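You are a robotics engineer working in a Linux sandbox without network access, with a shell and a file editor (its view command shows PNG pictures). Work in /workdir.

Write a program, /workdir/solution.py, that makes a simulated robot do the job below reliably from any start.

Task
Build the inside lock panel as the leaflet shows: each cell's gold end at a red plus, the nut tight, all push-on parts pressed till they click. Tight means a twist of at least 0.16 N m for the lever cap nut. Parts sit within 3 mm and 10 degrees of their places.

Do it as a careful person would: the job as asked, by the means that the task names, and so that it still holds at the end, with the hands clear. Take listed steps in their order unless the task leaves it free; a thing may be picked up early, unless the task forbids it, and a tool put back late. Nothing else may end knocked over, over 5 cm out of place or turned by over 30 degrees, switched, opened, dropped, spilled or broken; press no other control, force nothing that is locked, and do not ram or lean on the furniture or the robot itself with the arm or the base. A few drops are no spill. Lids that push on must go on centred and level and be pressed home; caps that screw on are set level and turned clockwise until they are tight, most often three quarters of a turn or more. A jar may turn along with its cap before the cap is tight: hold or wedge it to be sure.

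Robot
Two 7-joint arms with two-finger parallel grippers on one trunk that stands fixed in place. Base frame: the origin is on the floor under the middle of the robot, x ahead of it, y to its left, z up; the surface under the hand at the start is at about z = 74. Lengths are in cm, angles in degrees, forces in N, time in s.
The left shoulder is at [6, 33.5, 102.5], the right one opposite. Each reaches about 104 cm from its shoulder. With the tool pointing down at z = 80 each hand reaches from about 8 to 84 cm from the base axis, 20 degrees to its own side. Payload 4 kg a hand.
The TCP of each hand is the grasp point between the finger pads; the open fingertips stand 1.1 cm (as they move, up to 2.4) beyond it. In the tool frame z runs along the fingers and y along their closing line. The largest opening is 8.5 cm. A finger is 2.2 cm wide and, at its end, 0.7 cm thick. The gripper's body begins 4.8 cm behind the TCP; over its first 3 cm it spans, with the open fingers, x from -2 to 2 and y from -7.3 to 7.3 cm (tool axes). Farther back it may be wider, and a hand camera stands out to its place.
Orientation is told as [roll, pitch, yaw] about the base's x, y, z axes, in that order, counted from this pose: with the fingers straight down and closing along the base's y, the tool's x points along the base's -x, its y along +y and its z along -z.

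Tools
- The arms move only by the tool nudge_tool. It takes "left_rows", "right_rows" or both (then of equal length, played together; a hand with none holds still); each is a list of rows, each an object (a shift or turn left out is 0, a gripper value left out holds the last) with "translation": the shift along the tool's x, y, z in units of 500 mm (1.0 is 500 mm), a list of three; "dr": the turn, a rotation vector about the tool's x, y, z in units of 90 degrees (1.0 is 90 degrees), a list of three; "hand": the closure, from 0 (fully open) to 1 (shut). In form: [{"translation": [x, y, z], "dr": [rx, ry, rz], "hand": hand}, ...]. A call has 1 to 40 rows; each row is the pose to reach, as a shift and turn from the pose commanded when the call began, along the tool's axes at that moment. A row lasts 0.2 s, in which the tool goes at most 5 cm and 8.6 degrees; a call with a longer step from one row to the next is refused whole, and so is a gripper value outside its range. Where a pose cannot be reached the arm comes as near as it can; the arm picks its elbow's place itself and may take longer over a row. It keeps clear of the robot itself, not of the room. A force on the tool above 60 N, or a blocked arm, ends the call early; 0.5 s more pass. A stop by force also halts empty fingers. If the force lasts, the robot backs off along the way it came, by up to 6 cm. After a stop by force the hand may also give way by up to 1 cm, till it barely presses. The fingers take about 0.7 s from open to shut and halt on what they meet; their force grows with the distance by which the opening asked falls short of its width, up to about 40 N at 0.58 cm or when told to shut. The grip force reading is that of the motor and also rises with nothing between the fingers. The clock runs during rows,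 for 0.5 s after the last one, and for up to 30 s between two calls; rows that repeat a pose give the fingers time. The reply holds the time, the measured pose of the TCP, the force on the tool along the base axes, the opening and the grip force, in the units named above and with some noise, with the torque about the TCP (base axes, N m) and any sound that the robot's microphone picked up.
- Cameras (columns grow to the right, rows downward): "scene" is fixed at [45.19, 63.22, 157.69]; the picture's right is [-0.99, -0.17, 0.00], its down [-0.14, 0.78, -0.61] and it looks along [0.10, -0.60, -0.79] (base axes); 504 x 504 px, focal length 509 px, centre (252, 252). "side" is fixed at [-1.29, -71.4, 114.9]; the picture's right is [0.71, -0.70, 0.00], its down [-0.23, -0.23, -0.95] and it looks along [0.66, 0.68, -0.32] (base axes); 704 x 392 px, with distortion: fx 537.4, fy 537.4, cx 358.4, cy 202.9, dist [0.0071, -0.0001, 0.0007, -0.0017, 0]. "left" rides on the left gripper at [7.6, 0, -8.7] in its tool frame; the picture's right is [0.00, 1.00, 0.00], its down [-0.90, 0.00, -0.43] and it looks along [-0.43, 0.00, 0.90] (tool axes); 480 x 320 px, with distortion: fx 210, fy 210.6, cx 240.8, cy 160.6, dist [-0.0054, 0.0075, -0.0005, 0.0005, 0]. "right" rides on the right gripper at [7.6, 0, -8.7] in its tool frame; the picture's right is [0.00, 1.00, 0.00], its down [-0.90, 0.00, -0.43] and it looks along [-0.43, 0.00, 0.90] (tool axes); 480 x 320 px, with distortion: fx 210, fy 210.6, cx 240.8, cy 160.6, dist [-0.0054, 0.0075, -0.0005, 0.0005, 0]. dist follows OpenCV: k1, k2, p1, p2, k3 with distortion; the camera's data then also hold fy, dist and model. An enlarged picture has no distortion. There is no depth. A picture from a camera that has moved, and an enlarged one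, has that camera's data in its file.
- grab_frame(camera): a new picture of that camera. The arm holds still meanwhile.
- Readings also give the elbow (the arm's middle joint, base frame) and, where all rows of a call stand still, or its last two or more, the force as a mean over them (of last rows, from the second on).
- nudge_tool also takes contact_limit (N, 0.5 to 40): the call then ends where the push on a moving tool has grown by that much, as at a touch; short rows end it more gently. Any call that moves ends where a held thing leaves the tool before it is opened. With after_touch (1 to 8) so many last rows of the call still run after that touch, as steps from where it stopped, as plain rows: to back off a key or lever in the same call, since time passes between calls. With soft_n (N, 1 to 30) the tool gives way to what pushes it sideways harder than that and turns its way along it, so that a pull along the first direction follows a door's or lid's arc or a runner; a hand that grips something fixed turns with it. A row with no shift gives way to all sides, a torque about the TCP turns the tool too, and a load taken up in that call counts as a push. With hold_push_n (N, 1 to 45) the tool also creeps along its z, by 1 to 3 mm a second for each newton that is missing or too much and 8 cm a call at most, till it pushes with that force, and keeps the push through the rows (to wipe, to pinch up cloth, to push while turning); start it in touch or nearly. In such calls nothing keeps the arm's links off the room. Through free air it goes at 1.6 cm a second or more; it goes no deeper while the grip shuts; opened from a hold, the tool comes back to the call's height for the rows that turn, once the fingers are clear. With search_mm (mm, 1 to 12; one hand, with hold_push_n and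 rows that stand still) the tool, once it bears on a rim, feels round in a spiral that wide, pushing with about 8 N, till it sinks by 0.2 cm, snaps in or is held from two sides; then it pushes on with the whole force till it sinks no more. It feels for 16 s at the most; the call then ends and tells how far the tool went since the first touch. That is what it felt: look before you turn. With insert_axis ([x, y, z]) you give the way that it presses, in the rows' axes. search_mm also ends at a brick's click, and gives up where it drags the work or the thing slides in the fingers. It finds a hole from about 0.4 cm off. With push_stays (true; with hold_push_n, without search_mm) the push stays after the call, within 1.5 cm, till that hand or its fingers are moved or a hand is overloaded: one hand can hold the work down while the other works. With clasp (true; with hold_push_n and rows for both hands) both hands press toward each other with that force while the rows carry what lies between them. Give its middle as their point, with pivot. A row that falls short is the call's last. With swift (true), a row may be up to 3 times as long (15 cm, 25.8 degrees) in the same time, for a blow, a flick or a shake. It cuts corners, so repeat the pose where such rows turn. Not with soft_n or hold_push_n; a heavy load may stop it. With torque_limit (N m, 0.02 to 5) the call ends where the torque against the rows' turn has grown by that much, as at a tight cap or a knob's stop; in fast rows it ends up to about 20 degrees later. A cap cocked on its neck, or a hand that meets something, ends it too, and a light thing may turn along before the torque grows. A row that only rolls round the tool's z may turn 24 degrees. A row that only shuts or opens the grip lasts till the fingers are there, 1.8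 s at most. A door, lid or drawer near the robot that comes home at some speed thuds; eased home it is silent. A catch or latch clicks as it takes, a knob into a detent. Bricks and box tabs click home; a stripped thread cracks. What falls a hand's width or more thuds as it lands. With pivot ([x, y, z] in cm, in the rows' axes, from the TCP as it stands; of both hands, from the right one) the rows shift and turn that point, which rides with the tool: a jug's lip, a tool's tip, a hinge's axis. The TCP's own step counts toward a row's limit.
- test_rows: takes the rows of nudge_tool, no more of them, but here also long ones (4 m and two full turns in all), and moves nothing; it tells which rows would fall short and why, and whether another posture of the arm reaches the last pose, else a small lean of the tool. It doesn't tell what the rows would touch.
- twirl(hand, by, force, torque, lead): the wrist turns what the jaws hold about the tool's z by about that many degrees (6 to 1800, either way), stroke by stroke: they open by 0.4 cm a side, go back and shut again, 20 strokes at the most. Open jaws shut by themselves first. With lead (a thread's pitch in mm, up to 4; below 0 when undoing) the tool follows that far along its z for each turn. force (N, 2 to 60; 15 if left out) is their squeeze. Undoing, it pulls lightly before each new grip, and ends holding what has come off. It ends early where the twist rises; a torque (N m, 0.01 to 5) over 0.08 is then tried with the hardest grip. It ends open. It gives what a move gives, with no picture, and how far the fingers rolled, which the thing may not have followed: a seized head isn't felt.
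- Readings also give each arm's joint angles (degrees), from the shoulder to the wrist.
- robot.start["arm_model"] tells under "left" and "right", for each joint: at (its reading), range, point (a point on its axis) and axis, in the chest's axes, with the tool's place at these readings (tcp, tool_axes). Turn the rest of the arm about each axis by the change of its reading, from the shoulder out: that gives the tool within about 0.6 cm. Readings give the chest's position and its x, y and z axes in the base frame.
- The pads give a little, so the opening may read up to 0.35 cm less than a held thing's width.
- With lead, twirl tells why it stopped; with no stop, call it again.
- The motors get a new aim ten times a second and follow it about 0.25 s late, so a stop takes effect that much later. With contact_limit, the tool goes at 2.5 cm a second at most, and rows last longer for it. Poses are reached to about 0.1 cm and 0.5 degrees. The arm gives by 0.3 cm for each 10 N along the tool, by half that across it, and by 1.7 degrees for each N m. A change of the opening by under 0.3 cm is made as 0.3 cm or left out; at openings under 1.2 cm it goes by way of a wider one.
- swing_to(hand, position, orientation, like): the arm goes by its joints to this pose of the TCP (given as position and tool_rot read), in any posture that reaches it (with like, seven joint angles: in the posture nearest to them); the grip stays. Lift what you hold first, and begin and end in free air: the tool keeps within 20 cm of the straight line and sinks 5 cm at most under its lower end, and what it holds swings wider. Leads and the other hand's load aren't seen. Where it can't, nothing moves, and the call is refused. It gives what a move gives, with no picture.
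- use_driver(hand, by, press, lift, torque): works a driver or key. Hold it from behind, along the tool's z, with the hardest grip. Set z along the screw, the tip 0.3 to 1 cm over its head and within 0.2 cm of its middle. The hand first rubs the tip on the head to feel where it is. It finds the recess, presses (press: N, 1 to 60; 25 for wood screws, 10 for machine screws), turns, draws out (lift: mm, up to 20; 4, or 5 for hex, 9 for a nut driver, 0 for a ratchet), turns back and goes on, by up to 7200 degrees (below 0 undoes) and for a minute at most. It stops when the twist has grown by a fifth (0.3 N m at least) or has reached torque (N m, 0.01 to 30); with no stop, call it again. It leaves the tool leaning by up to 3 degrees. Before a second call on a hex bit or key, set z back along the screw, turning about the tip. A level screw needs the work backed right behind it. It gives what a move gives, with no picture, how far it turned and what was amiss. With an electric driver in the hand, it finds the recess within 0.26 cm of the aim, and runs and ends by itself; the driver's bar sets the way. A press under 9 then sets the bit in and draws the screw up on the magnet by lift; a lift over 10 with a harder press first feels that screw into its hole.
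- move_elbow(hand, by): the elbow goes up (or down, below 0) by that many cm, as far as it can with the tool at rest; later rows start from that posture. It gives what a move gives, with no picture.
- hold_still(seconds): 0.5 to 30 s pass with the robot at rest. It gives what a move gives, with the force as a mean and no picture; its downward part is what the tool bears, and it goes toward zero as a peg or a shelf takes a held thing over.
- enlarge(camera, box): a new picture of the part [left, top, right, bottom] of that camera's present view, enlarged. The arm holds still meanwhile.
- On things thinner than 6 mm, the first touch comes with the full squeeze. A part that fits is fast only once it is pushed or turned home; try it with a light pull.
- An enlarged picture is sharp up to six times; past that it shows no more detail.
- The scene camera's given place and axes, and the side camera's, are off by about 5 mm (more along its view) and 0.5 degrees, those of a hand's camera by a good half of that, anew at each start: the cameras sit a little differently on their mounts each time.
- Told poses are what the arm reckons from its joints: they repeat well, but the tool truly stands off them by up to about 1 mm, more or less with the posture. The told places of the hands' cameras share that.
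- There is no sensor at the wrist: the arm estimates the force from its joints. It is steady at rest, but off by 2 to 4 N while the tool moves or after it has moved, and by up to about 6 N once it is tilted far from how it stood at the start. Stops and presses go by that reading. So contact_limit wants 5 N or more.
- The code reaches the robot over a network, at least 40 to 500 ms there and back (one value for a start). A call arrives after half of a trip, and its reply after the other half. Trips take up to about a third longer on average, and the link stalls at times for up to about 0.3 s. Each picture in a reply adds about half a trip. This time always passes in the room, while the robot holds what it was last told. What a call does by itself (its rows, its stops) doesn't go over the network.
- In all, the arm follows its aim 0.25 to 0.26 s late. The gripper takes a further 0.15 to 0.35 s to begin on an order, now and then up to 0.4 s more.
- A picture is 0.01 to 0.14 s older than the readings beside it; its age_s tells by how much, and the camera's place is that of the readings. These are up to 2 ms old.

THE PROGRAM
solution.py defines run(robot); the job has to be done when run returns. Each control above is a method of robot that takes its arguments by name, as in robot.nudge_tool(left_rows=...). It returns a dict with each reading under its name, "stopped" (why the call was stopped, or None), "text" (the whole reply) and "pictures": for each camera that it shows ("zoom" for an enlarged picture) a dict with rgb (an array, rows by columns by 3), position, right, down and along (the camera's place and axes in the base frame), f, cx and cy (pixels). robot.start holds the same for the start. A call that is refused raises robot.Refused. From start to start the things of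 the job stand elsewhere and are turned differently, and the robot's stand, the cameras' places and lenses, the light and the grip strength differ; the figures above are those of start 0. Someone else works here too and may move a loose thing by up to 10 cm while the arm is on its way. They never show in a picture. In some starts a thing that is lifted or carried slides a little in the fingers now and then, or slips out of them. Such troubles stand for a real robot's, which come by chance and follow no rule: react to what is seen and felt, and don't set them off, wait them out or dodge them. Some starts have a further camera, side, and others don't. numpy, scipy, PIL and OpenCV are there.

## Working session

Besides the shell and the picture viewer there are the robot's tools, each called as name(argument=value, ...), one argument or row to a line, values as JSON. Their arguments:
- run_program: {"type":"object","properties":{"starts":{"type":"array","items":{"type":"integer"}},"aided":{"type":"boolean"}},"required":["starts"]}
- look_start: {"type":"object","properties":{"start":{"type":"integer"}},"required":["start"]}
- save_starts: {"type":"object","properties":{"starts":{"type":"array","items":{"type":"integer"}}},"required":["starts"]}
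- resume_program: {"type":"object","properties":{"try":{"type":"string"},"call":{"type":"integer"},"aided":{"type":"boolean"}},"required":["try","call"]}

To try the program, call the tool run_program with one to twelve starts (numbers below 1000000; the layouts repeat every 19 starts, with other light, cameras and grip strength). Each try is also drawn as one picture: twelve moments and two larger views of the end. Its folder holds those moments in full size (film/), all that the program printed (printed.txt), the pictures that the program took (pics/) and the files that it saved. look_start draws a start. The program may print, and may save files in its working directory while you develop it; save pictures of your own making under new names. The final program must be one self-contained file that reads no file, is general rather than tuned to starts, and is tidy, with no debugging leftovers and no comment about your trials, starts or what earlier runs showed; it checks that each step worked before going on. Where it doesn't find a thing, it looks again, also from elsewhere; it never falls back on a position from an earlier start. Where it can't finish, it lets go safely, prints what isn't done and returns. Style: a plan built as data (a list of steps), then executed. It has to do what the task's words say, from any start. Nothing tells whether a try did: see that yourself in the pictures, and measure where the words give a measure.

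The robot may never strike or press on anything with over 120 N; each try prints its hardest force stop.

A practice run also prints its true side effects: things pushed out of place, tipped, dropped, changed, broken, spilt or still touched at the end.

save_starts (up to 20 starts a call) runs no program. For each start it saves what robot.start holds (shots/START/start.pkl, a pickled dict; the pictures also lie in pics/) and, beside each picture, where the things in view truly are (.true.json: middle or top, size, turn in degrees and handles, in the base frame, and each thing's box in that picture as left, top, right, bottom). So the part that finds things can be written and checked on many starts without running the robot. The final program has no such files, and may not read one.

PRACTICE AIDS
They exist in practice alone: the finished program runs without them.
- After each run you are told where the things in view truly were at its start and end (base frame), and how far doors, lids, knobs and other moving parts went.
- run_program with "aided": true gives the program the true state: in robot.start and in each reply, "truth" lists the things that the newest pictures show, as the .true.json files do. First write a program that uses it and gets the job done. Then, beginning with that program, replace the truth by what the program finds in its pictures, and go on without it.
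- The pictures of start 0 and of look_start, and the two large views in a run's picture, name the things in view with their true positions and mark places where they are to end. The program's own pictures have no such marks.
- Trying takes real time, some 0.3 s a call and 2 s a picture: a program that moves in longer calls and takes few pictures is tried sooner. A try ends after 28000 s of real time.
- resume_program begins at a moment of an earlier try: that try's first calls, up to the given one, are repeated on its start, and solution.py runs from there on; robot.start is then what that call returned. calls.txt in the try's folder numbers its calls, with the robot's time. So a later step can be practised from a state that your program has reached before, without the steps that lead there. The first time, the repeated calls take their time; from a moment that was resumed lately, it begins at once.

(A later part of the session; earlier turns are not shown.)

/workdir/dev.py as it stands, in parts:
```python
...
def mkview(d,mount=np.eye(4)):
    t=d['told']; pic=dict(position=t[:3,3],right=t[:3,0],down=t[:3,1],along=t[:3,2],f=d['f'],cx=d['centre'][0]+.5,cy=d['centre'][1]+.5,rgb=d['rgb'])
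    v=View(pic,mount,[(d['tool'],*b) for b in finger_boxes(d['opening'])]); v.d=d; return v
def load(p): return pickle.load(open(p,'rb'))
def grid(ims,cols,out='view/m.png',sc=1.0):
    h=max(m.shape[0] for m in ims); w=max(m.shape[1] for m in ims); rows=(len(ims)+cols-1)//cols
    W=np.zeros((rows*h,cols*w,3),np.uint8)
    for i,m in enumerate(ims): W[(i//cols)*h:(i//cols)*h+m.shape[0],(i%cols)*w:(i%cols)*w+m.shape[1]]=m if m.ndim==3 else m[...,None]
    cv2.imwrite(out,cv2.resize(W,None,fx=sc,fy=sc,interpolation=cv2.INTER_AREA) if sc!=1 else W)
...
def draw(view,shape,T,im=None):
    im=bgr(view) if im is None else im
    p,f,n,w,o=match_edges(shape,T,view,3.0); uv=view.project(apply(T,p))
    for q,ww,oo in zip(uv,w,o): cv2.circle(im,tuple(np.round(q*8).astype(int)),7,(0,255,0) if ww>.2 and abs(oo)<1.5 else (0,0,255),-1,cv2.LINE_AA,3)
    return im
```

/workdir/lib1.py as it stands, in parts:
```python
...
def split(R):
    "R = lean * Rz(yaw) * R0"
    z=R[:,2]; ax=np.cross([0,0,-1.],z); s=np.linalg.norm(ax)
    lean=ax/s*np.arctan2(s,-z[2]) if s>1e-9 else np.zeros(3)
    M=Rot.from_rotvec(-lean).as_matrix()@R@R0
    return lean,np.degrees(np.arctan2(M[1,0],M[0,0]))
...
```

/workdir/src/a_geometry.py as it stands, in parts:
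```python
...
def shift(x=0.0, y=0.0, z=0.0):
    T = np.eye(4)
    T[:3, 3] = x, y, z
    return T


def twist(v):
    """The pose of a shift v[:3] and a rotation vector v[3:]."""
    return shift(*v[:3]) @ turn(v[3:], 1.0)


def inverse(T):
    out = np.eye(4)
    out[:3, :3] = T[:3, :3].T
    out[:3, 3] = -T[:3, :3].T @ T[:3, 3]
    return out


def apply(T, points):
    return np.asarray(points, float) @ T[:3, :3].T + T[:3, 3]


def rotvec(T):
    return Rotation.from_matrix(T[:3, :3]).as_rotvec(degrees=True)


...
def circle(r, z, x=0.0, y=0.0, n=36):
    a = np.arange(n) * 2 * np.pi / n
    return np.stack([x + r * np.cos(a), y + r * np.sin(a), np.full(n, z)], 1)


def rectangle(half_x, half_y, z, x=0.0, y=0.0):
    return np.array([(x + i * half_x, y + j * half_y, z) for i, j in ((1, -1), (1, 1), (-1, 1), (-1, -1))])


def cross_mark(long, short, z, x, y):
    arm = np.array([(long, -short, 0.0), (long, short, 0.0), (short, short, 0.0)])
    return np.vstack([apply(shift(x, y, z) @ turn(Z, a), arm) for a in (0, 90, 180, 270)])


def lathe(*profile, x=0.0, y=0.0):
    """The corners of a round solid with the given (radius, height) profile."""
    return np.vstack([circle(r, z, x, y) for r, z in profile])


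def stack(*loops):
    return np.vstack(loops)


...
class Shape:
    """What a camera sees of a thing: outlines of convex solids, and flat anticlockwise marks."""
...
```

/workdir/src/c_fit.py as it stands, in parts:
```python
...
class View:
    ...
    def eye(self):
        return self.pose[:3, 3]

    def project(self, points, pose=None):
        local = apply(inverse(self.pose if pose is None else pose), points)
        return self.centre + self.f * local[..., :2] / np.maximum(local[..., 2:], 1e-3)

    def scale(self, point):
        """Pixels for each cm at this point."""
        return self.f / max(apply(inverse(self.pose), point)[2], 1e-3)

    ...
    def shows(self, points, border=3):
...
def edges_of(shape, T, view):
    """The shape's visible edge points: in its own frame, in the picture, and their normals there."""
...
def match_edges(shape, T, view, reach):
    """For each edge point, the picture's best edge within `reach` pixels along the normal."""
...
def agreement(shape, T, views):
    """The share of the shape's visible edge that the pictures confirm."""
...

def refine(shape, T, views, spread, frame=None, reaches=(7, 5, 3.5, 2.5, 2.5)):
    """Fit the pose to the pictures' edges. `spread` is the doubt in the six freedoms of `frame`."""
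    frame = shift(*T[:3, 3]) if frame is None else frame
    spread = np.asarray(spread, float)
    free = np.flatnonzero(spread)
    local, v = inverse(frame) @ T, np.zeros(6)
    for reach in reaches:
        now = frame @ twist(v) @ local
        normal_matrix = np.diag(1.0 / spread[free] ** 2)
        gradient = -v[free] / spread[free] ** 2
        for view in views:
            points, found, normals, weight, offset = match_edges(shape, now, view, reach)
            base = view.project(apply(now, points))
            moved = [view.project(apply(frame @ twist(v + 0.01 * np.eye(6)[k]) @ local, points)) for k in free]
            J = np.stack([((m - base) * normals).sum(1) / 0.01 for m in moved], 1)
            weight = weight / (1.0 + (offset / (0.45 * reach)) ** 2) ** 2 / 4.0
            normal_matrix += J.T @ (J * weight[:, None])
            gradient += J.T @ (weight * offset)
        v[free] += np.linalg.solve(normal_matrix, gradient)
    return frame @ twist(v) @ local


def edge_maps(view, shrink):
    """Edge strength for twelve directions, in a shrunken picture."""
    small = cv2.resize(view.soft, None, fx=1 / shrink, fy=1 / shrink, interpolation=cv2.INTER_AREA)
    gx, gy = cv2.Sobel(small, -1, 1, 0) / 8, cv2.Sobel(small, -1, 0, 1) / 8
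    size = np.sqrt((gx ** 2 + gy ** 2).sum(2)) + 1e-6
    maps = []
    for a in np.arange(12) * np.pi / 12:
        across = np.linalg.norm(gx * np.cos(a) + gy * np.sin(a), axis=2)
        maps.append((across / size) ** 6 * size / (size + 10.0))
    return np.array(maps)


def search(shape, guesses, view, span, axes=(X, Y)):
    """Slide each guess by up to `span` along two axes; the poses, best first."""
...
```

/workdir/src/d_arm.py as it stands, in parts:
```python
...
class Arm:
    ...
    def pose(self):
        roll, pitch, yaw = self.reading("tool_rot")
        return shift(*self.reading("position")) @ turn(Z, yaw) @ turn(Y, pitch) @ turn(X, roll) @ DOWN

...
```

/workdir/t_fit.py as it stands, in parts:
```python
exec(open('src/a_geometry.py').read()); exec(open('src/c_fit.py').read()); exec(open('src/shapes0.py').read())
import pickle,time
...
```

run_program(
  starts=[14],
  aided=true,
)

```text
start 14: the program ran to its end; ended at 102 s after 15 calls; force stops 0; side effects: none; picture: runs/008_start14/film.png
truly, at the start (base frame, cm): large trim ring middle [41.1, -6.3, 74.4], turned 119.0 degrees; medium trim ring middle [47.5, 31.5, 74.4], turned -116.0 degrees; small trim ring middle [54.1, 15.3, 74.4], turned 75.0 degrees; paddle lever middle [63.2, 9.2, 75.2], turned -166.0 degrees; battery cell middle [41.5, -19.6, 74.7], turned 30.0 degrees; battery cell middle [37.7, -32.9, 75.3], turned -81.0 degrees; battery cell middle [39.9, -42.1, 75.3], turned -90.0 degrees; battery cell middle [50.9, -55.1, 74.7], turned -129.0 degrees; lever cap nut middle [53.7, 21.2, 74.7], turned 81.0 degrees; turn piece middle [41.1, 6.2, 75.0], turned -112.0 degrees; privacy button middle [66.8, -12.8, 74.8], turned -97.0 degrees;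 lamp lens middle [64.4, -4.8, 74.6], turned 86.0 degrees; radio module middle [66.5, -21.1, 74.5], turned 78.0 degrees; cell bay cover middle [52.4, -43.5, 74.6], turned 167.0 degrees; inside panel shell middle [54.0, -10.0, 78.1], turned -90.0 degrees; cell rest middle [39.9, -39.8, 74.5], turned -90.0 degrees
truly, at the end (base frame, cm): large trim ring middle [41.1, -6.3, 74.4], turned 119.0 degrees; medium trim ring middle [47.5, 31.5, 74.4], turned -116.0 degrees; small trim ring middle [54.1, 15.3, 74.4], turned 75.0 degrees; paddle lever middle [63.2, 9.2, 75.2], turned -166.0 degrees; battery cell middle [41.5, -19.6, 74.7], turned 30.0 degrees; battery cell middle [37.7, -32.9, 75.3], turned -81.0 degrees; battery cell middle [39.9, -42.1, 75.3], turned -90.0 degrees; battery cell middle [50.9, -55.1, 74.7], turned -129.0 degrees; lever cap nut middle [53.7, 21.2, 74.7], turned 81.0 degrees; turn piece middle [41.1, 6.2, 75.0], turned -112.0 degrees; privacy button middle [66.8, -12.8, 74.8], turned -97.0 degrees; lamp lens middle [64.4, -4.8, 74.6], turned 86.0 degrees; radio module middle [66.5, -21.1, 74.5], turned 78.0 degrees; cell bay cover middle [52.4, -43.5, 74.6], turned 167.0 degrees; cell rest middle [39.9, -39.8, 74.5], turned -90.0 degrees
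l [ 32.  52. 106.] dt 2.8 err 0.03 0.2 [ 2  0  3 -1  0  0  1] 
time_s: 2.8
left_position: [31.99, 52.02, 105.98]
left_tool_rot: [0.2, 0.0, 110.0]
left_force: [1.2, -0.2, -0.8]
left_moment: [0.11, 0.0, -0.1]
left_grip_width: 8.53
left_grip_force: 0.0
left_joint angles: [-33.7, 2.3, 2.9, 101.6, -0.1, 76.2, 106.6]
left_elbow: [7.1, 34.4, 144.5]
right_position: [42.96, -33.36, 107.84]
right_tool_rot: [0.0, -0.1, 0.0]
right_force: [0.6, -0.9, 0.6]
right_moment: [0.09, 0.05, -0.07]
right_grip_width: 8.53
right_grip_force: 0.0
right_joint angles: [120.7, -39.2, 77.5, 93.2, 38.3, 95.3, 137.4]
right_elbow: [20.21, -54.9, 135.51]
chest position: [0.01, 0.01, 102.48]
chest axes: [[1.0, 0.0001, 0.0], [-0.0001, 1.0, 0.0], [0.0, 0.0, 1.0]]
r [ 32. -52. 106.] dt 7.7 err 0.05 0.1 [13  0 13  0 -1  0  0] 
r [54.  0. 90.] dt 7.9 err 0.03 0.3 [ 1  1  1 -2 -1  1  0] 
r [ 30. -40.  90.] dt 3.6 err 0.06 0.3 [ 3  0  3  0  0  0 -1] 
r [ 54. -10.  90.] dt 11.6 err 0.07 0.4 [-1  1 -3 -1  2  1 -2] 
r [ 70. -30.  90.] dt 14.6 err 0.06 0.2 [ 1  1  2 -2 -2  1  1] 
r [54. 10. 90.] dt 12.8 err 0.06 0.2 [-1  1 -3 -2  2  1 -1] 
r [ 54. -10.  90.] dt 4.8 err 0.07 0.4 [ 0  0  0 -1  0  0 -1] 
r [ 27. -20.  90.] dt 3.6 err 0.02 0.3 [-6  1 -6 -1  1  0  0] 
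r [28.  4. 90.] dt 6.6 err 0.04 0.1 [ 0  1  0 -1  0  1  0] 
   swing_to was refused: it found no way there; nothing moved
r [75.  0. 91.] dt 7.5 err 0.05 0.3 [ 0  3  4 -7 -4  4  1] 
r [ 32. -52. 106.] dt 4.8 err 0.05 0.2 [3 0 2 0 0 0 0] 
l [ 54. -20.  90.] dt 8.5 err 0.21 0.3 [ 0 -1  7  1 -7 -1  1] 
l [45. 45. 90.] dt 5.4 err 0.07 0.3 [ 1  0  3  0 -2  0  2]
```

```bash
cd /workdir; python3 - <<'E'
s=open('src/c_fit.py').read()
a=s.index('def refine('); b=s.index('def edge_maps(')
s=s[:a]+'''def adjust(shape, views, arrange, spread, seeds=None):
    """The values v, each near 0 within its spread, for which the poses arrange(v, view) fit the pictures best."""
    spread = np.asarray(spread, float)
    free, v = np.flatnonzero(spread), np.zeros(len(spread))
    for round_, reach in enumerate((6, 6, 4, 3, 2.5, 2.5)):
        normal_matrix = np.diag(1.0 / spread[free] ** 2)
        gradient = -v[free] / spread[free] ** 2
        for i, view in enumerate(views):
            now = arrange(v, view)
            near = seeds[i] if seeds and round_ == 0 else now
            points, found, normals, weight, offset = match_edges(shape, near, view, reach)
            base = view.project(apply(now, points))
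            moved = [view.project(apply(arrange(v + 0.01 * np.eye(len(v))[k], view), points)) for k in free]
            J = np.stack([((m - base) * normals).sum(1) / 0.01 for m in moved], 1)
            weight = weight / (1.0 + (offset / (0.45 * reach)) ** 2) ** 2 / 4.0
            normal_matrix += J.T @ (J * weight[:, None])
            gradient += J.T @ (weight * ((found - base) * normals).sum(1))
        v[free] += np.linalg.solve(normal_matrix, gradient)
    return v


def refine(shape, T, views, spread, frame=None, seeds=None):
    """Fit the pose to the pictures' edges. `spread` is the doubt in the six freedoms of `frame`."""
    frame = shift(*T[:3, 3]) if frame is None else frame
    local = inverse(frame) @ T
    return frame @ twist(adjust(shape, views, lambda v, _: frame @ twist(v) @ local, spread, seeds)) @ local


def calibrate(shape, T, views):
    """From views of a fixed thing: its pose, and how the camera sits off its told place."""
    def arrange(v, view):
        return view.pose @ inverse(view.told @ twist(v[6:])) @ T @ twist(v[:6])

    seeds = [search(shape, [T], view, 1.5)[0] for view in views]
    v = adjust(shape, views, arrange, (1, 1, 1, 0.1, 0.1, 2) + (0.4,) * 6, seeds)
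    return T @ twist(v[:6]), twist(v[6:])


'''+s[b:]
open('src/c_fit.py','w').write(s)
E
cat > pan0.py <<'E'
from dev import *
P=dict(plusx=1.3,plusz=1.9,slot0=-14.76,pitch=1.82,pl=0.55,pw=0.14,ml=0.45,mw=0.125,
 scx=2.6,scy0=-2.1,scy1=15.75,scz=3.6,scr=0.25,
 blade=6.73,blz=4.77,blx=0.5,bly=0.2,pin=11.52,pinz=4.77,pinr=0.28,led=15.05,ledz=3.93,ledr=0.28,stud=1.12,studz=7.4,studr=0.27,
 bx=5.5,by=19.0,bz=0.8,bsx=4.6,bsy=18.1,bsz=0.9,bsr=0.35,
 sx=3.5,sy=16.75,sz=3.45,ox=3.0,oy=6.55,oc=-9.7,oz=3.45,kx=2.02,ky=0.82,kc=-5.86,kz=2.0)
def rounded(hx,hy,z,r):
    return np.vstack([circle(r,z,i*(hx-r),j*(hy-r),12) for i,j in((1,1),(1,-1),(-1,1),(-1,-1))])
def groups(p):
    ys=p['slot0']+p['pitch']*np.arange(4); sg=[-1,1,-1,1]
    return dict(
     plus=Shape(marks=[cross_mark(p['pl'],p['pw'],p['plusz'],s*p['plusx'],y) for s,y in zip(sg,ys)]),
     minus=Shape(marks=[rectangle(p['mw'],p['ml'],p['plusz'],-s*p['plusx'],y) for s,y in zip(sg,ys)]),
     screws=Shape(marks=[circle(p['scr'],p['scz'],x*p['scx'],p[y]) for x in(1,-1) for y in('scy0','scy1')]),
     blade=Shape(marks=[rectangle(p['blx'],p['bly'],p['blz'],0,p['blade'])]),
     pin=Shape(marks=[circle(p['pinr'],p['pinz'],0,p['pin'])]),
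     led=Shape(marks=[circle(p['ledr'],p['ledz'],0,p['led'])]),
     stud=Shape(marks=[circle(p['studr'],p['studz'],0,p['stud'])]),
     bscrews=Shape(marks=[circle(p['bsr'],p['bsz'],x*p['bsx'],y*p['bsy']) for x in(1,-1) for y in(1,-1)]),
     board=Shape(marks=[rectangle(p['bx'],p['by'],p['bz'])]),
     shell=Shape(marks=[rectangle(p['sx'],p['sy'],p['sz'])]),
     opening=Shape(marks=[rectangle(p['ox'],p['oy'],p['oz'],0,p['oc'])]),
     socket=Shape(marks=[rectangle(p['kx'],p['ky'],p['kz'],0,p['kc'])]))
def union(g,names): return Shape(sum((g[n].solids for n in names),[]),sum((g[n].marks for n in names),[]))
def sets():
    out=[]
    for f in sorted(glob.glob('runs/00[67]_*/data.pkl')):
        d=load(f); c=next(t for t in d['truth'] if t['name'].startswith('inside'))['centre']
        for arm in('left','right'): out.append((f.split('/')[1],arm,shift(c[0],c[1],74),[mkview(v) for v in d['views'] if v['tag']=='calib' and v['arm']==arm]))
    return out
if __name__=='__main__':
    np.set_printoptions(precision=2,suppress=True,linewidth=200)
    g=groups(P); S=union(g,['plus','minus','screws','blade','pin','led','opening']); A=union(g,list(g))
    ims=[]
    for name,arm,T0,vs in sets()[:8]:
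        t=time.time(); T,M=calibrate(S,T0,vs)
        for v in vs: v.pose=v.told@M
        E=inverse(T0)@T
        print(name,arm,len(vs),E[:3,3],rotvec(E),M[:3,3],rotvec(M),np.array([agreement(S,T,[v]) for v in vs]),round(time.time()-t,1))
        if name.endswith('start0'): ims+=[draw(v,A,T) for v in vs]
    grid(ims,4)
E
python3 pan0.py
```

```text
006_start13 left 6 [0.05 0.03 0.07] [-0.02  0.01 -0.04] [ 0.38 -0.13 -0.14] [-0.1   0.25  0.22] [0.43 0.69 0.55 0.67 0.76 0.75] 0.2
006_start13 right 6 [-0.14  0.18 -0.2 ] [-0.01 -0.01 -0.02] [ 0.01 -0.02  0.15] [-0.23 -0.25  0.16] [0.68 0.63 0.52 0.71 0.64 0.53] 0.2
007_start0 left 6 [0.21 0.06 0.65] [-0.    0.01 -0.54] [-0.03 -0.22 -0.7 ] [ 0.01 -0.22  0.62] [0.64 0.2  0.31 0.56 0.35 0.14] 0.2
007_start0 right 6 [-0.11  0.11  0.01] [-0.08 -0.04 -0.05] [0.11 0.19 0.01] [-0.07 -0.3   0.11] [0.67 0.75 0.65 0.76 0.73 0.69] 0.2
007_start1 left 6 [0.04 0.22 0.01] [-0.01 -0.02 -0.08] [-0.16 -0.15 -0.38] [-0.22  0.31  0.15] [0.63 0.72 0.71 0.67 0.56 0.59] 0.2
007_start1 right 6 [-0.01  0.05 -0.08] [ 0.02 -0.02 -0.05] [-0.02  0.3  -0.04] [-0.11 -0.09  0.27] [0.53 0.69 0.59 0.7  0.51 0.74] 0.2
007_start11 left 6 [ 0.1   0.16 -0.05] [-0.04 -0.02 -0.05] [-0.33  0.19 -0.1 ] [-0.21  0.01 -0.56] [0.47 0.67 0.55 0.82 0.77 0.66] 0.2
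007_start11 right 6 [-0.1   0.19  0.02] [-0.06  0.04  0.19] [-0.09  0.3  -0.29] [ 0.46 -0.06 -0.32] [0.69 0.68 0.45 0.74 0.77 0.65] 0.2
```

View /workdir/view/m.png

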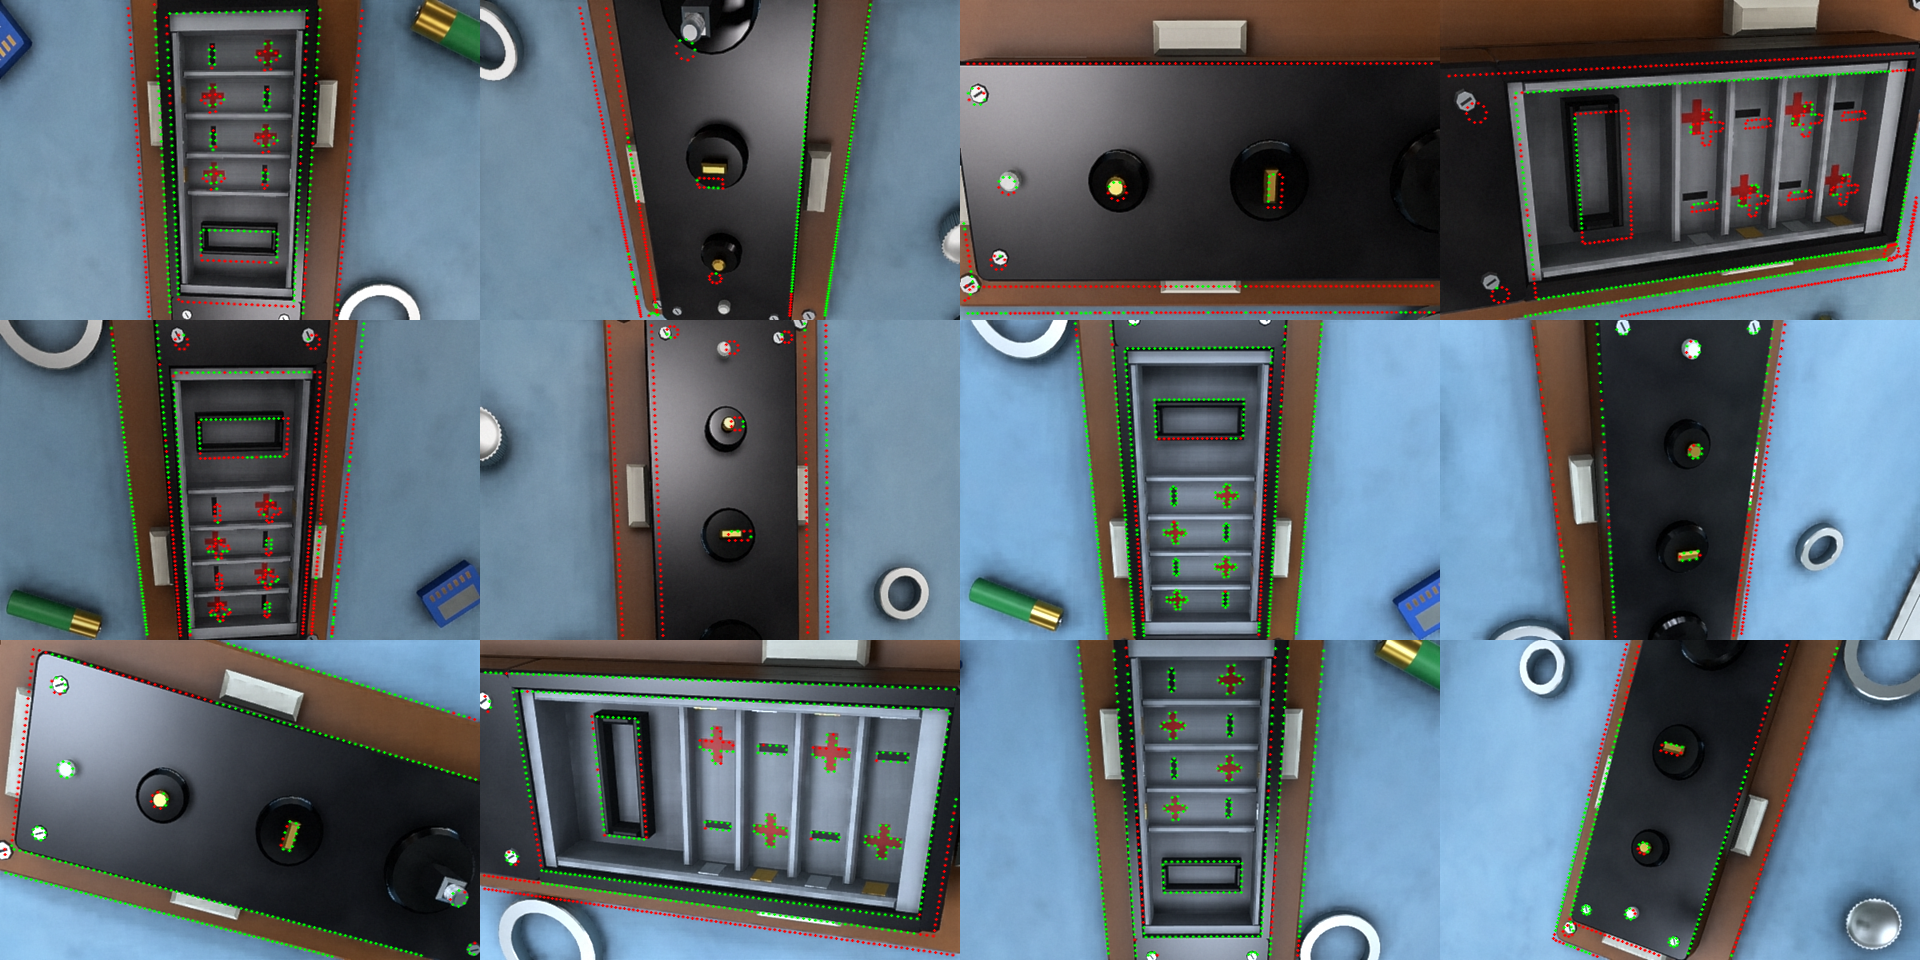

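```bash
cd /workdir; cat > pan1.py <<'E'
from pan0 import *
import json
np.set_printoptions(precision=2,suppress=True,linewidth=200)
p=dict(P); 
if os.path.exists('pan.json'): p.update(json.load(open('pan.json')))
SETS=[s for s in sets() if s[3]]
marks=['plus','minus','screws','blade','pin','led']
st=[]
for name,arm,T0,vs in SETS:
    g=groups(p); S=union(g,marks); T,M=calibrate(S,T0,vs)
    for v in vs: v.pose=v.told@M
    ag=np.array([agreement(S,T,[v]) for v in vs])
    if ag.min()<0.3: print('bad',name,arm,ag); continue
    st.append([name,arm,T0,vs,np.r_[(inverse(T0)@T)[:3,3],rotvec(inverse(T0)@T),M[:3,3],rotvec(M)]])
keys=list(p); nk=len(keys)
def loops(p): return [m for s in groups(p).values() for m in s.marks]
names=[k for k,s in groups(p).items() for m in s.marks]
spread=np.array((0.1,0.1,0.1,0.1,0.1,0.1)+(0.4,)*6)
for it,reach in enumerate((7,6,5,4,3,3,2.5,2.5)):
    L=loops(p); dL=[[(a-b)/0.01 for a,b in zip(loops({**p,k:p[k]+0.01}),L)] for k in keys]
    N=nk+12*len(st); H=np.zeros((N,N)); G=np.zeros(N); H[:nk,:nk]+=np.eye(nk)/0.3**2; res={n:[] for n in names}
    for si,(name,arm,T0,vs,v) in enumerate(st):
        idx=np.r_[0:nk,nk+12*si:nk+12*si+12]; H[idx[nk:],idx[nk:]]+=1/spread**2; G[idx[nk:]]-=v/spread**2
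        for view in vs:
            view.pose=view.told@twist(v[6:]); T=T0@twist(v[:6])
            arr=[view.pose@inverse(view.told@twist(u[6:]))@T0@twist(u[:6]) for u in v+0.01*np.eye(12)]
            for li,m in enumerate(L):
                pts,found,nrm,w,off=match_edges(Shape(marks=[m]),T,view,reach)
                if not len(pts): continue
                a=m; b=np.roll(m,-1,0); t=np.clip(((pts[:,None]-a)*(b-a)).sum(2)/((b-a)**2).sum(1),0,1)
                k=np.linalg.norm(a+t[...,None]*(b-a)-pts[:,None],axis=2).argmin(1); t=t[np.arange(len(k)),k][:,None]
                base=view.project(apply(T,pts)); J=np.zeros((len(pts),nk+12))
                for j in range(nk):
                    D=dL[j][li]
                    if np.any(D): J[:,j]=((view.project(apply(T,pts+0.01*((1-t)*D[k]+t*np.roll(D,-1,0)[k])))-base)*nrm).sum(1)/0.01
                for j in range(12): J[:,nk+j]=((view.project(apply(arr[j],pts))-base)*nrm).sum(1)/0.01
                w=w/(1+(off/(0.45*reach))**2)**2/4*(0.1 if names[li] in('board','shell','opening','socket') else 1)
                H[np.ix_(idx,idx)]+=J.T@(J*w[:,None]); G[idx]+=J.T@(w*off); res[names[li]].append(off)
    x=np.linalg.solve(H,G)
    for j,k in enumerate(keys): p[k]+=x[j]
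    for si,s in enumerate(st): s[4]=s[4]+x[nk+12*si:nk+12*si+12]
print({k:round(v,3) for k,v in p.items()}); json.dump(p,open('pan.json','w'))
print({n:(round(float(np.median(np.abs(np.concatenate(r)))),2)) for n,r in res.items()})
V=np.array([s[4] for s in st])
for arm in('left','right'):
    m=np.array([s[1]==arm for s in st]); print(arm,m.sum(),V[m].mean(0),V[m].std(0))
pickle.dump({(s[0],s[1]):(s[2]@twist(s[4][:6]),twist(s[4][6:])) for s in st},open('cal.pkl','wb'))
E
time python3 pan1.py; python3 pan1.py
```

```text
{'plusx': np.float64(1.301), 'plusz': np.float64(1.869), 'slot0': np.float64(-14.642), 'pitch': np.float64(1.811), 'pl': np.float64(0.552), 'pw': np.float64(0.149), 'ml': np.float64(0.448), 'mw': np.float64(0.123), 'scx': np.float64(2.604), 'scy0': np.float64(-1.996), 'scy1': np.float64(15.807), 'scz': np.float64(3.568), 'scr': np.float64(0.237), 'blade': np.float64(6.795), 'blz': np.float64(4.794), 'blx': np.float64(0.438), 'bly': np.float64(0.125), 'pin': np.float64(11.601), 'pinz': np.float64(4.793), 'pinr': np.float64(0.222), 'led': np.float64(15.104), 'ledz': np.float64(3.833), 'ledr': np.float64(0.303), 'stud': np.float64(1.171), 'studz': np.float64(7.458), 'studr': np.float64(0.212), 'bx': np.float64(5.517), 'by': np.float64(19.025), 'bz': np.float64(0.561), 'bsx': np.float64(4.498), 'bsy': np.float64(17.905), 'bsz': np.float64(0.936), 'bsr': np.float64(0.354), 'sx': np.float64(3.524), 'sy': np.float64(16.755), 'sz': np.float64(3.343), 'ox': np.float64(2.886), 'oy': np.float64(6.465), 'oc': np.float64(-9.608), 'oz': np.float64(3.169), 'kx': np.float64(2.047), 'ky': np.float64(0.851), 'kc': np.float64(-5.801), 'kz': np.float64(1.912)}
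{'plus': 0.18, 'minus': 0.15, 'screws': 0.24, 'blade': 0.38, 'pin': 0.27, 'led': 0.33, 'stud': 0.41, 'bscrews': 0.32, 'board': 0.22, 'shell': 0.31, 'opening': 0.2, 'socket': 0.32}
left 12 [-0.02  0.05  0.02  0.01 -0.01  0.01  0.03  0.06 -0.17 -0.04  0.   -0.05] [0.08 0.09 0.04 0.06 0.02 0.03 0.18 0.17 0.28 0.11 0.1  0.26]
right 12 [ 0.   -0.01 -0.02 -0.03 -0.    0.03 -0.03  0.09  0.18  0.03 -0.02  0.03] [0.08 0.09 0.03 0.02 0.01 0.09 0.17 0.16 0.27 0.14 0.16 0.11]
{'plusx': np.float64(1.301), 'plusz': np.float64(1.869), 'slot0': np.float64(-14.642), 'pitch': np.float64(1.811), 'pl': np.float64(0.552), 'pw': np.float64(0.149), 'ml': np.float64(0.448), 'mw': np.float64(0.123), 'scx': np.float64(2.604), 'scy0': np.float64(-1.997), 'scy1': np.float64(15.807), 'scz': np.float64(3.568), 'scr': np.float64(0.237), 'blade': np.float64(6.794), 'blz': np.float64(4.804), 'blx': np.float64(0.426), 'bly': np.float64(0.123), 'pin': np.float64(11.601), 'pinz': np.float64(4.794), 'pinr': np.float64(0.222), 'led': np.float64(15.104), 'ledz': np.float64(3.833), 'ledr': np.float64(0.303), 'stud': np.float64(1.172), 'studz': np.float64(7.459), 'studr': np.float64(0.212), 'bx': np.float64(5.517), 'by': np.float64(19.024), 'bz': np.float64(0.562), 'bsx': np.float64(4.498), 'bsy': np.float64(17.904), 'bsz': np.float64(0.937), 'bsr': np.float64(0.354), 'sx': np.float64(3.524), 'sy': np.float64(16.755), 'sz': np.float64(3.343), 'ox': np.float64(2.886), 'oy': np.float64(6.465), 'oc': np.float64(-9.608), 'oz': np.float64(3.17), 'kx': np.float64(2.051), 'ky': np.float64(0.86), 'kc': np.float64(-5.799), 'kz': np.float64(1.89)}
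{'plus': 0.18, 'minus': 0.16, 'screws': 0.24, 'blade': 0.31, 'pin': 0.25, 'led': 0.32, 'stud': 0.41, 'bscrews': 0.32, 'board': 0.22, 'shell': 0.31, 'opening': 0.2, 'socket': 0.38}
left 12 [-0.02  0.05  0.02  0.01 -0.01  0.01  0.03  0.06 -0.17 -0.04  0.   -0.05] [0.08 0.09 0.04 0.06 0.02 0.03 0.18 0.17 0.28 0.11 0.11 0.26]
right 12 [ 0.   -0.01 -0.02 -0.03 -0.    0.03 -0.03  0.09  0.18  0.03 -0.02  0.03] [0.08 0.09 0.03 0.02 0.01 0.09 0.17 0.16 0.27 0.14 0.16 0.11]
real	0m27.671s
user	0m27.396s
sys	0m0.424s
```

```bash
cd /workdir; cat > parts0.py <<'E'
from dev import *
import json
from scipy.spatial import cKDTree
np.set_printoptions(precision=2,suppress=True,linewidth=200)
UPRIGHT=turn(X,90)
NAMES={'large trim ring':'large','medium trim ring':'med','small trim ring':'small','paddle lever':'lever','battery cell':'cell','lever cap nut':'nut','turn piece':'turn','privacy button':'button','lamp lens':'lens','radio module':'module','cell bay cover':'cover'}
def truth_pose(t):
    k=NAMES[t['name']]; c=t['centre']; y=t['yaw']; B=shift(c[0],c[1],74)
    if k=='module': return shift(c[0],c[1],74.5)@turn(Z,y+90)@turn(X,-90)@shift(z=-1.4)
    if k=='cell': return shift(c[0],c[1],74.71 if c[2]<74.75 else c[2])@turn(Z,y+90)
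    if k=='lever': return B@turn(Z,y+90)@shift(x=4.35)
    return B@turn(Z,y+(-90 if k=='cover' else 90))
ring=lambda p: Shape(marks=[circle(p['o'],0.8),circle(p['i'],0.8)])
M=dict(
 large=(ring,dict(o=2.3,i=1.7)),med=(ring,dict(o=1.8,i=1.3)),small=(ring,dict(o=1.45,i=1.0)),
 nut=(lambda p:Shape(marks=[circle(p['r'],p['z'])]),dict(r=1.26,z=1.3)),
 lens=(lambda p:Shape([lathe((p['r'],0),(p['r'],p['h']),(p['t'],1.3))],[circle(p['t'],1.3)]),dict(r=0.7,h=1.1,t=0.55)),
 button=(lambda p:Shape([lathe((p['r'],0),(p['r'],p['h']),(0.95,1.6))],[circle(p['d'],1.61)]),dict(r=1.11,h=1.45,d=0.5)),
 turn=(lambda p:Shape([lathe((p['r'],0),(p['r'],p['h'])),stack(rectangle(p['l'],p['w'],0.7),rectangle(p['l'],p['w'],p['t']))],[rectangle(p['sl'],p['sw'],2.11)]),dict(r=1.35,h=0.65,l=1.3,w=0.42,t=2.0,sl=1.1,sw=0.09)),
 lever=(lambda p:Shape([lathe((p['r'],0),(p['r'],p['h'])),stack(*[rectangle((p['l']-1)/2,p['w'],z,x=-(p['l']+1)/2) for z in(p['b'],p['t'])]),stack(*[rectangle(0.5,p['w'],z,x=0.5-p['l']) for z in (p['d'],1.6)])],[rectangle(p['q'],p['q'],2.4)]),dict(r=1.6,h=2.35,l=10.25,w=1.2,b=1.6,t=2.35,d=0.05,q=0.43)),
 cover=(lambda p:Shape([stack(rectangle(p['x'],p['y'],0),rectangle(p['x'],p['y'],p['h']))],[rectangle(p['sl'],p['sw'],1.3,y=s*(p['y0']+k*p['dy'])) for s in(1,-1) for k in(-1,0,1)]),dict(x=2.9,y=6.38,h=1.2,sl=1.3,sw=0.07,y0=5.1,dy=0.4)),
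 module=(lambda p:Shape([stack(rectangle(p['x'],0.5,p['b']),rectangle(p['x'],0.5,p['t']))],[apply(UPRIGHT,rectangle(p['lx'],p['ly'],0.5,y=p['lc']))]+[apply(UPRIGHT,rectangle(p['cx'],p['cy'],0.5,x=p['dx']*k,y=p['cc'])) for k in range(-3,4)]),dict(x=1.7,b=0.03,t=2.78,lx=1.2,ly=0.6,lc=1.8,cx=0.1,cy=0.25,cc=0.45,dx=0.4)),
 cell=(lambda p:Shape([apply(turn(Y,90),lathe((p['r']-.05,-p['l']),(p['r'],.05-p['l']),(p['r'],p['l']-.05),(p['r']-.05,p['l'])))]),dict(r=0.71,l=2.46)))
def instances():
    cal=load('cal.pkl'); out={k:[] for k in M}
    for f in sorted(glob.glob('runs/00[67]_*/data.pkl')):
        d=load(f); run=f.split('/')[1]; by={}
        for v in d['views']:
            if v['tag'] in('part','part2') and v['thing']['name'] in NAMES:
                T,m=cal[run,v['arm']]; by.setdefault(str(v['thing']['centre']),[v['thing'],T,[]])[2].append(mkview(v,m))
        for t,T,vs in by.values():
            P=shift(z=T[2,3]-74)@truth_pose(t)
            vs=vs+[w for w in (mkview(v,cal[run,v['arm']][1]) for v in d['views'] if v['tag'] in('survey','calib') and v['arm']==vs[0].d['arm']) if w.shows(P[None,:3,3],25)[0] and abs(P[0,3]-T[0,3])+max(0,abs(P[1,3]-T[1,3])-10)>11]
            out[NAMES[t['name']]].append((run,t,P,vs))
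    return out
if __name__=='__main__':
  I=instances(); ims=[]
  for k,(f,p) in M.items():
    p=dict(p); ins=[i for i in I[k] if i[1]['centre'][2]<74.75 or k!='cell'][:13]
    sp=(.3,.3,0,0,0,3 if k in('turn','lever','cover','module','cell') else 0)
    Ts=[search(f(p),[P],vs[0],0.6)[0] for _,_,P,vs in ins]
    for it in range(4):
        S=f(p); Ts=[refine(S,T,vs,sp) for T,(_,_,_,vs) in zip(Ts,ins)]
        H=np.eye(len(p))/0.1**2; G=np.array([M[k][1][q]-p[q] for q in p])/0.1**2; S2=[f({**p,q:p[q]+0.01}) for q in p]
        for T,(_,_,_,vs) in zip(Ts,ins):
            for v in vs:
                pts,found,n,w,off=match_edges(S,T,v,3.0); base=found-off[:,None]*n; J=[]
                if not len(pts): continue
                for s2 in S2:
                    _,uv,n2=edges_of(s2,T,v); j=cKDTree(np.c_[uv,8*n2]).query(np.c_[base,8*n])[1]
                    J.append(np.clip(((uv[j]-base)*(n+n2[j])/2).sum(1)/0.01,-v.scale(T[:3,3])*1.5,v.scale(T[:3,3])*1.5))
                J=np.array(J).T; w=w/(1+(off/1.3)**2)**2/4; H+=J.T@(J*w[:,None]); G+=J.T@(w*off)
        for q,x in zip(p,np.linalg.solve(H,G)): p[q]+=x
    ag=np.array([agreement(f(p),T,vs[:1]) for T,(_,_,_,vs) in zip(Ts,ins)])
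    print(k,{q:round(float(x),2) for q,x in p.items()},ag)
    for i in np.argsort(ag)[[0,-1]]:
        v=ins[i][3][0]; im=draw(v,f(p),Ts[i]); c=v.project(apply(Ts[i],np.vstack(f(p).solids+f(p).marks))); m=(c.min(0)+c.max(0))/2; r=int(np.ptp(c,axis=0).max()/2+12)
        ims.append(cv2.resize(cv2.getRectSubPix(im,(2*r,2*r),tuple(map(float,m))),(230,230),interpolation=cv2.INTER_CUBIC))
  grid(ims,8)
E
python3 parts0.py
```

```text
large {'o': 2.3, 'i': 1.71} [1.   1.   1.   1.   1.   1.   0.98 1.   0.98 1.   1.   1.  ]
med {'o': 1.8, 'i': 1.31} [1. 1. 1. 1. 1. 1. 1. 1. 1. 1. 1. 1.]
small {'o': 1.45, 'i': 1.01} [1.   0.84 0.99 1.   1.   0.99 1.   1.   1.   1.   1.   1.  ]
nut {'r': 1.27, 'z': 1.31} [0.8  0.83 0.8  0.66 0.64 0.8  0.77 0.85 0.86 0.88 0.82 0.83]
lens {'r': 0.69, 'h': 1.09, 't': 0.55} [0.97 0.97 0.97 0.98 0.98 0.92 0.97 0.85 0.97 0.97 0.98 0.92]
button {'r': 1.11, 'h': 1.49, 'd': 0.51} [0.79 0.75 0.73 0.72 0.73 0.7  0.84 0.76 0.8  0.84 0.74 0.78]
turn {'r': 1.37, 'h': 0.62, 'l': 1.33, 'w': 0.38, 't': 2.03, 'sl': 1.12, 'sw': 0.1} [0.91 0.87 0.96 0.89 0.96 0.96 0.85 0.82 0.89 0.85 0.81 0.78]
lever {'r': 1.58, 'h': 2.32, 'l': 10.23, 'w': 1.17, 'b': 1.53, 't': 2.29, 'd': 0.08, 'q': 0.43} [0.75 0.86 0.8  0.88 0.77 0.85 0.87 0.68 0.91 0.83 0.84 0.9 ]
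cover {'x': 2.89, 'y': 6.39, 'h': 1.19, 'sl': 1.31, 'sw': 0.09, 'y0': 5.11, 'dy': 0.4} [1.   0.97 0.97 1.   0.99 1.   1.   0.97 1.   1.   0.99 0.96]
module {'x': 1.7, 'b': 0.02, 't': 2.79, 'lx': 1.2, 'ly': 0.61, 'lc': 1.8, 'cx': 0.1, 'cy': 0.25, 'cc': 0.45, 'dx': 0.4} [0.9  0.95 0.93 0.93 0.95 0.89 0.87 0.88 0.93 0.93 0.95 0.98]
cell {'r': 0.69, 'l': 2.45} [0.76 0.97 0.93 0.97 0.92 0.88 0.97 0.99 0.41 0.9  0.81 0.86 0.99]
```

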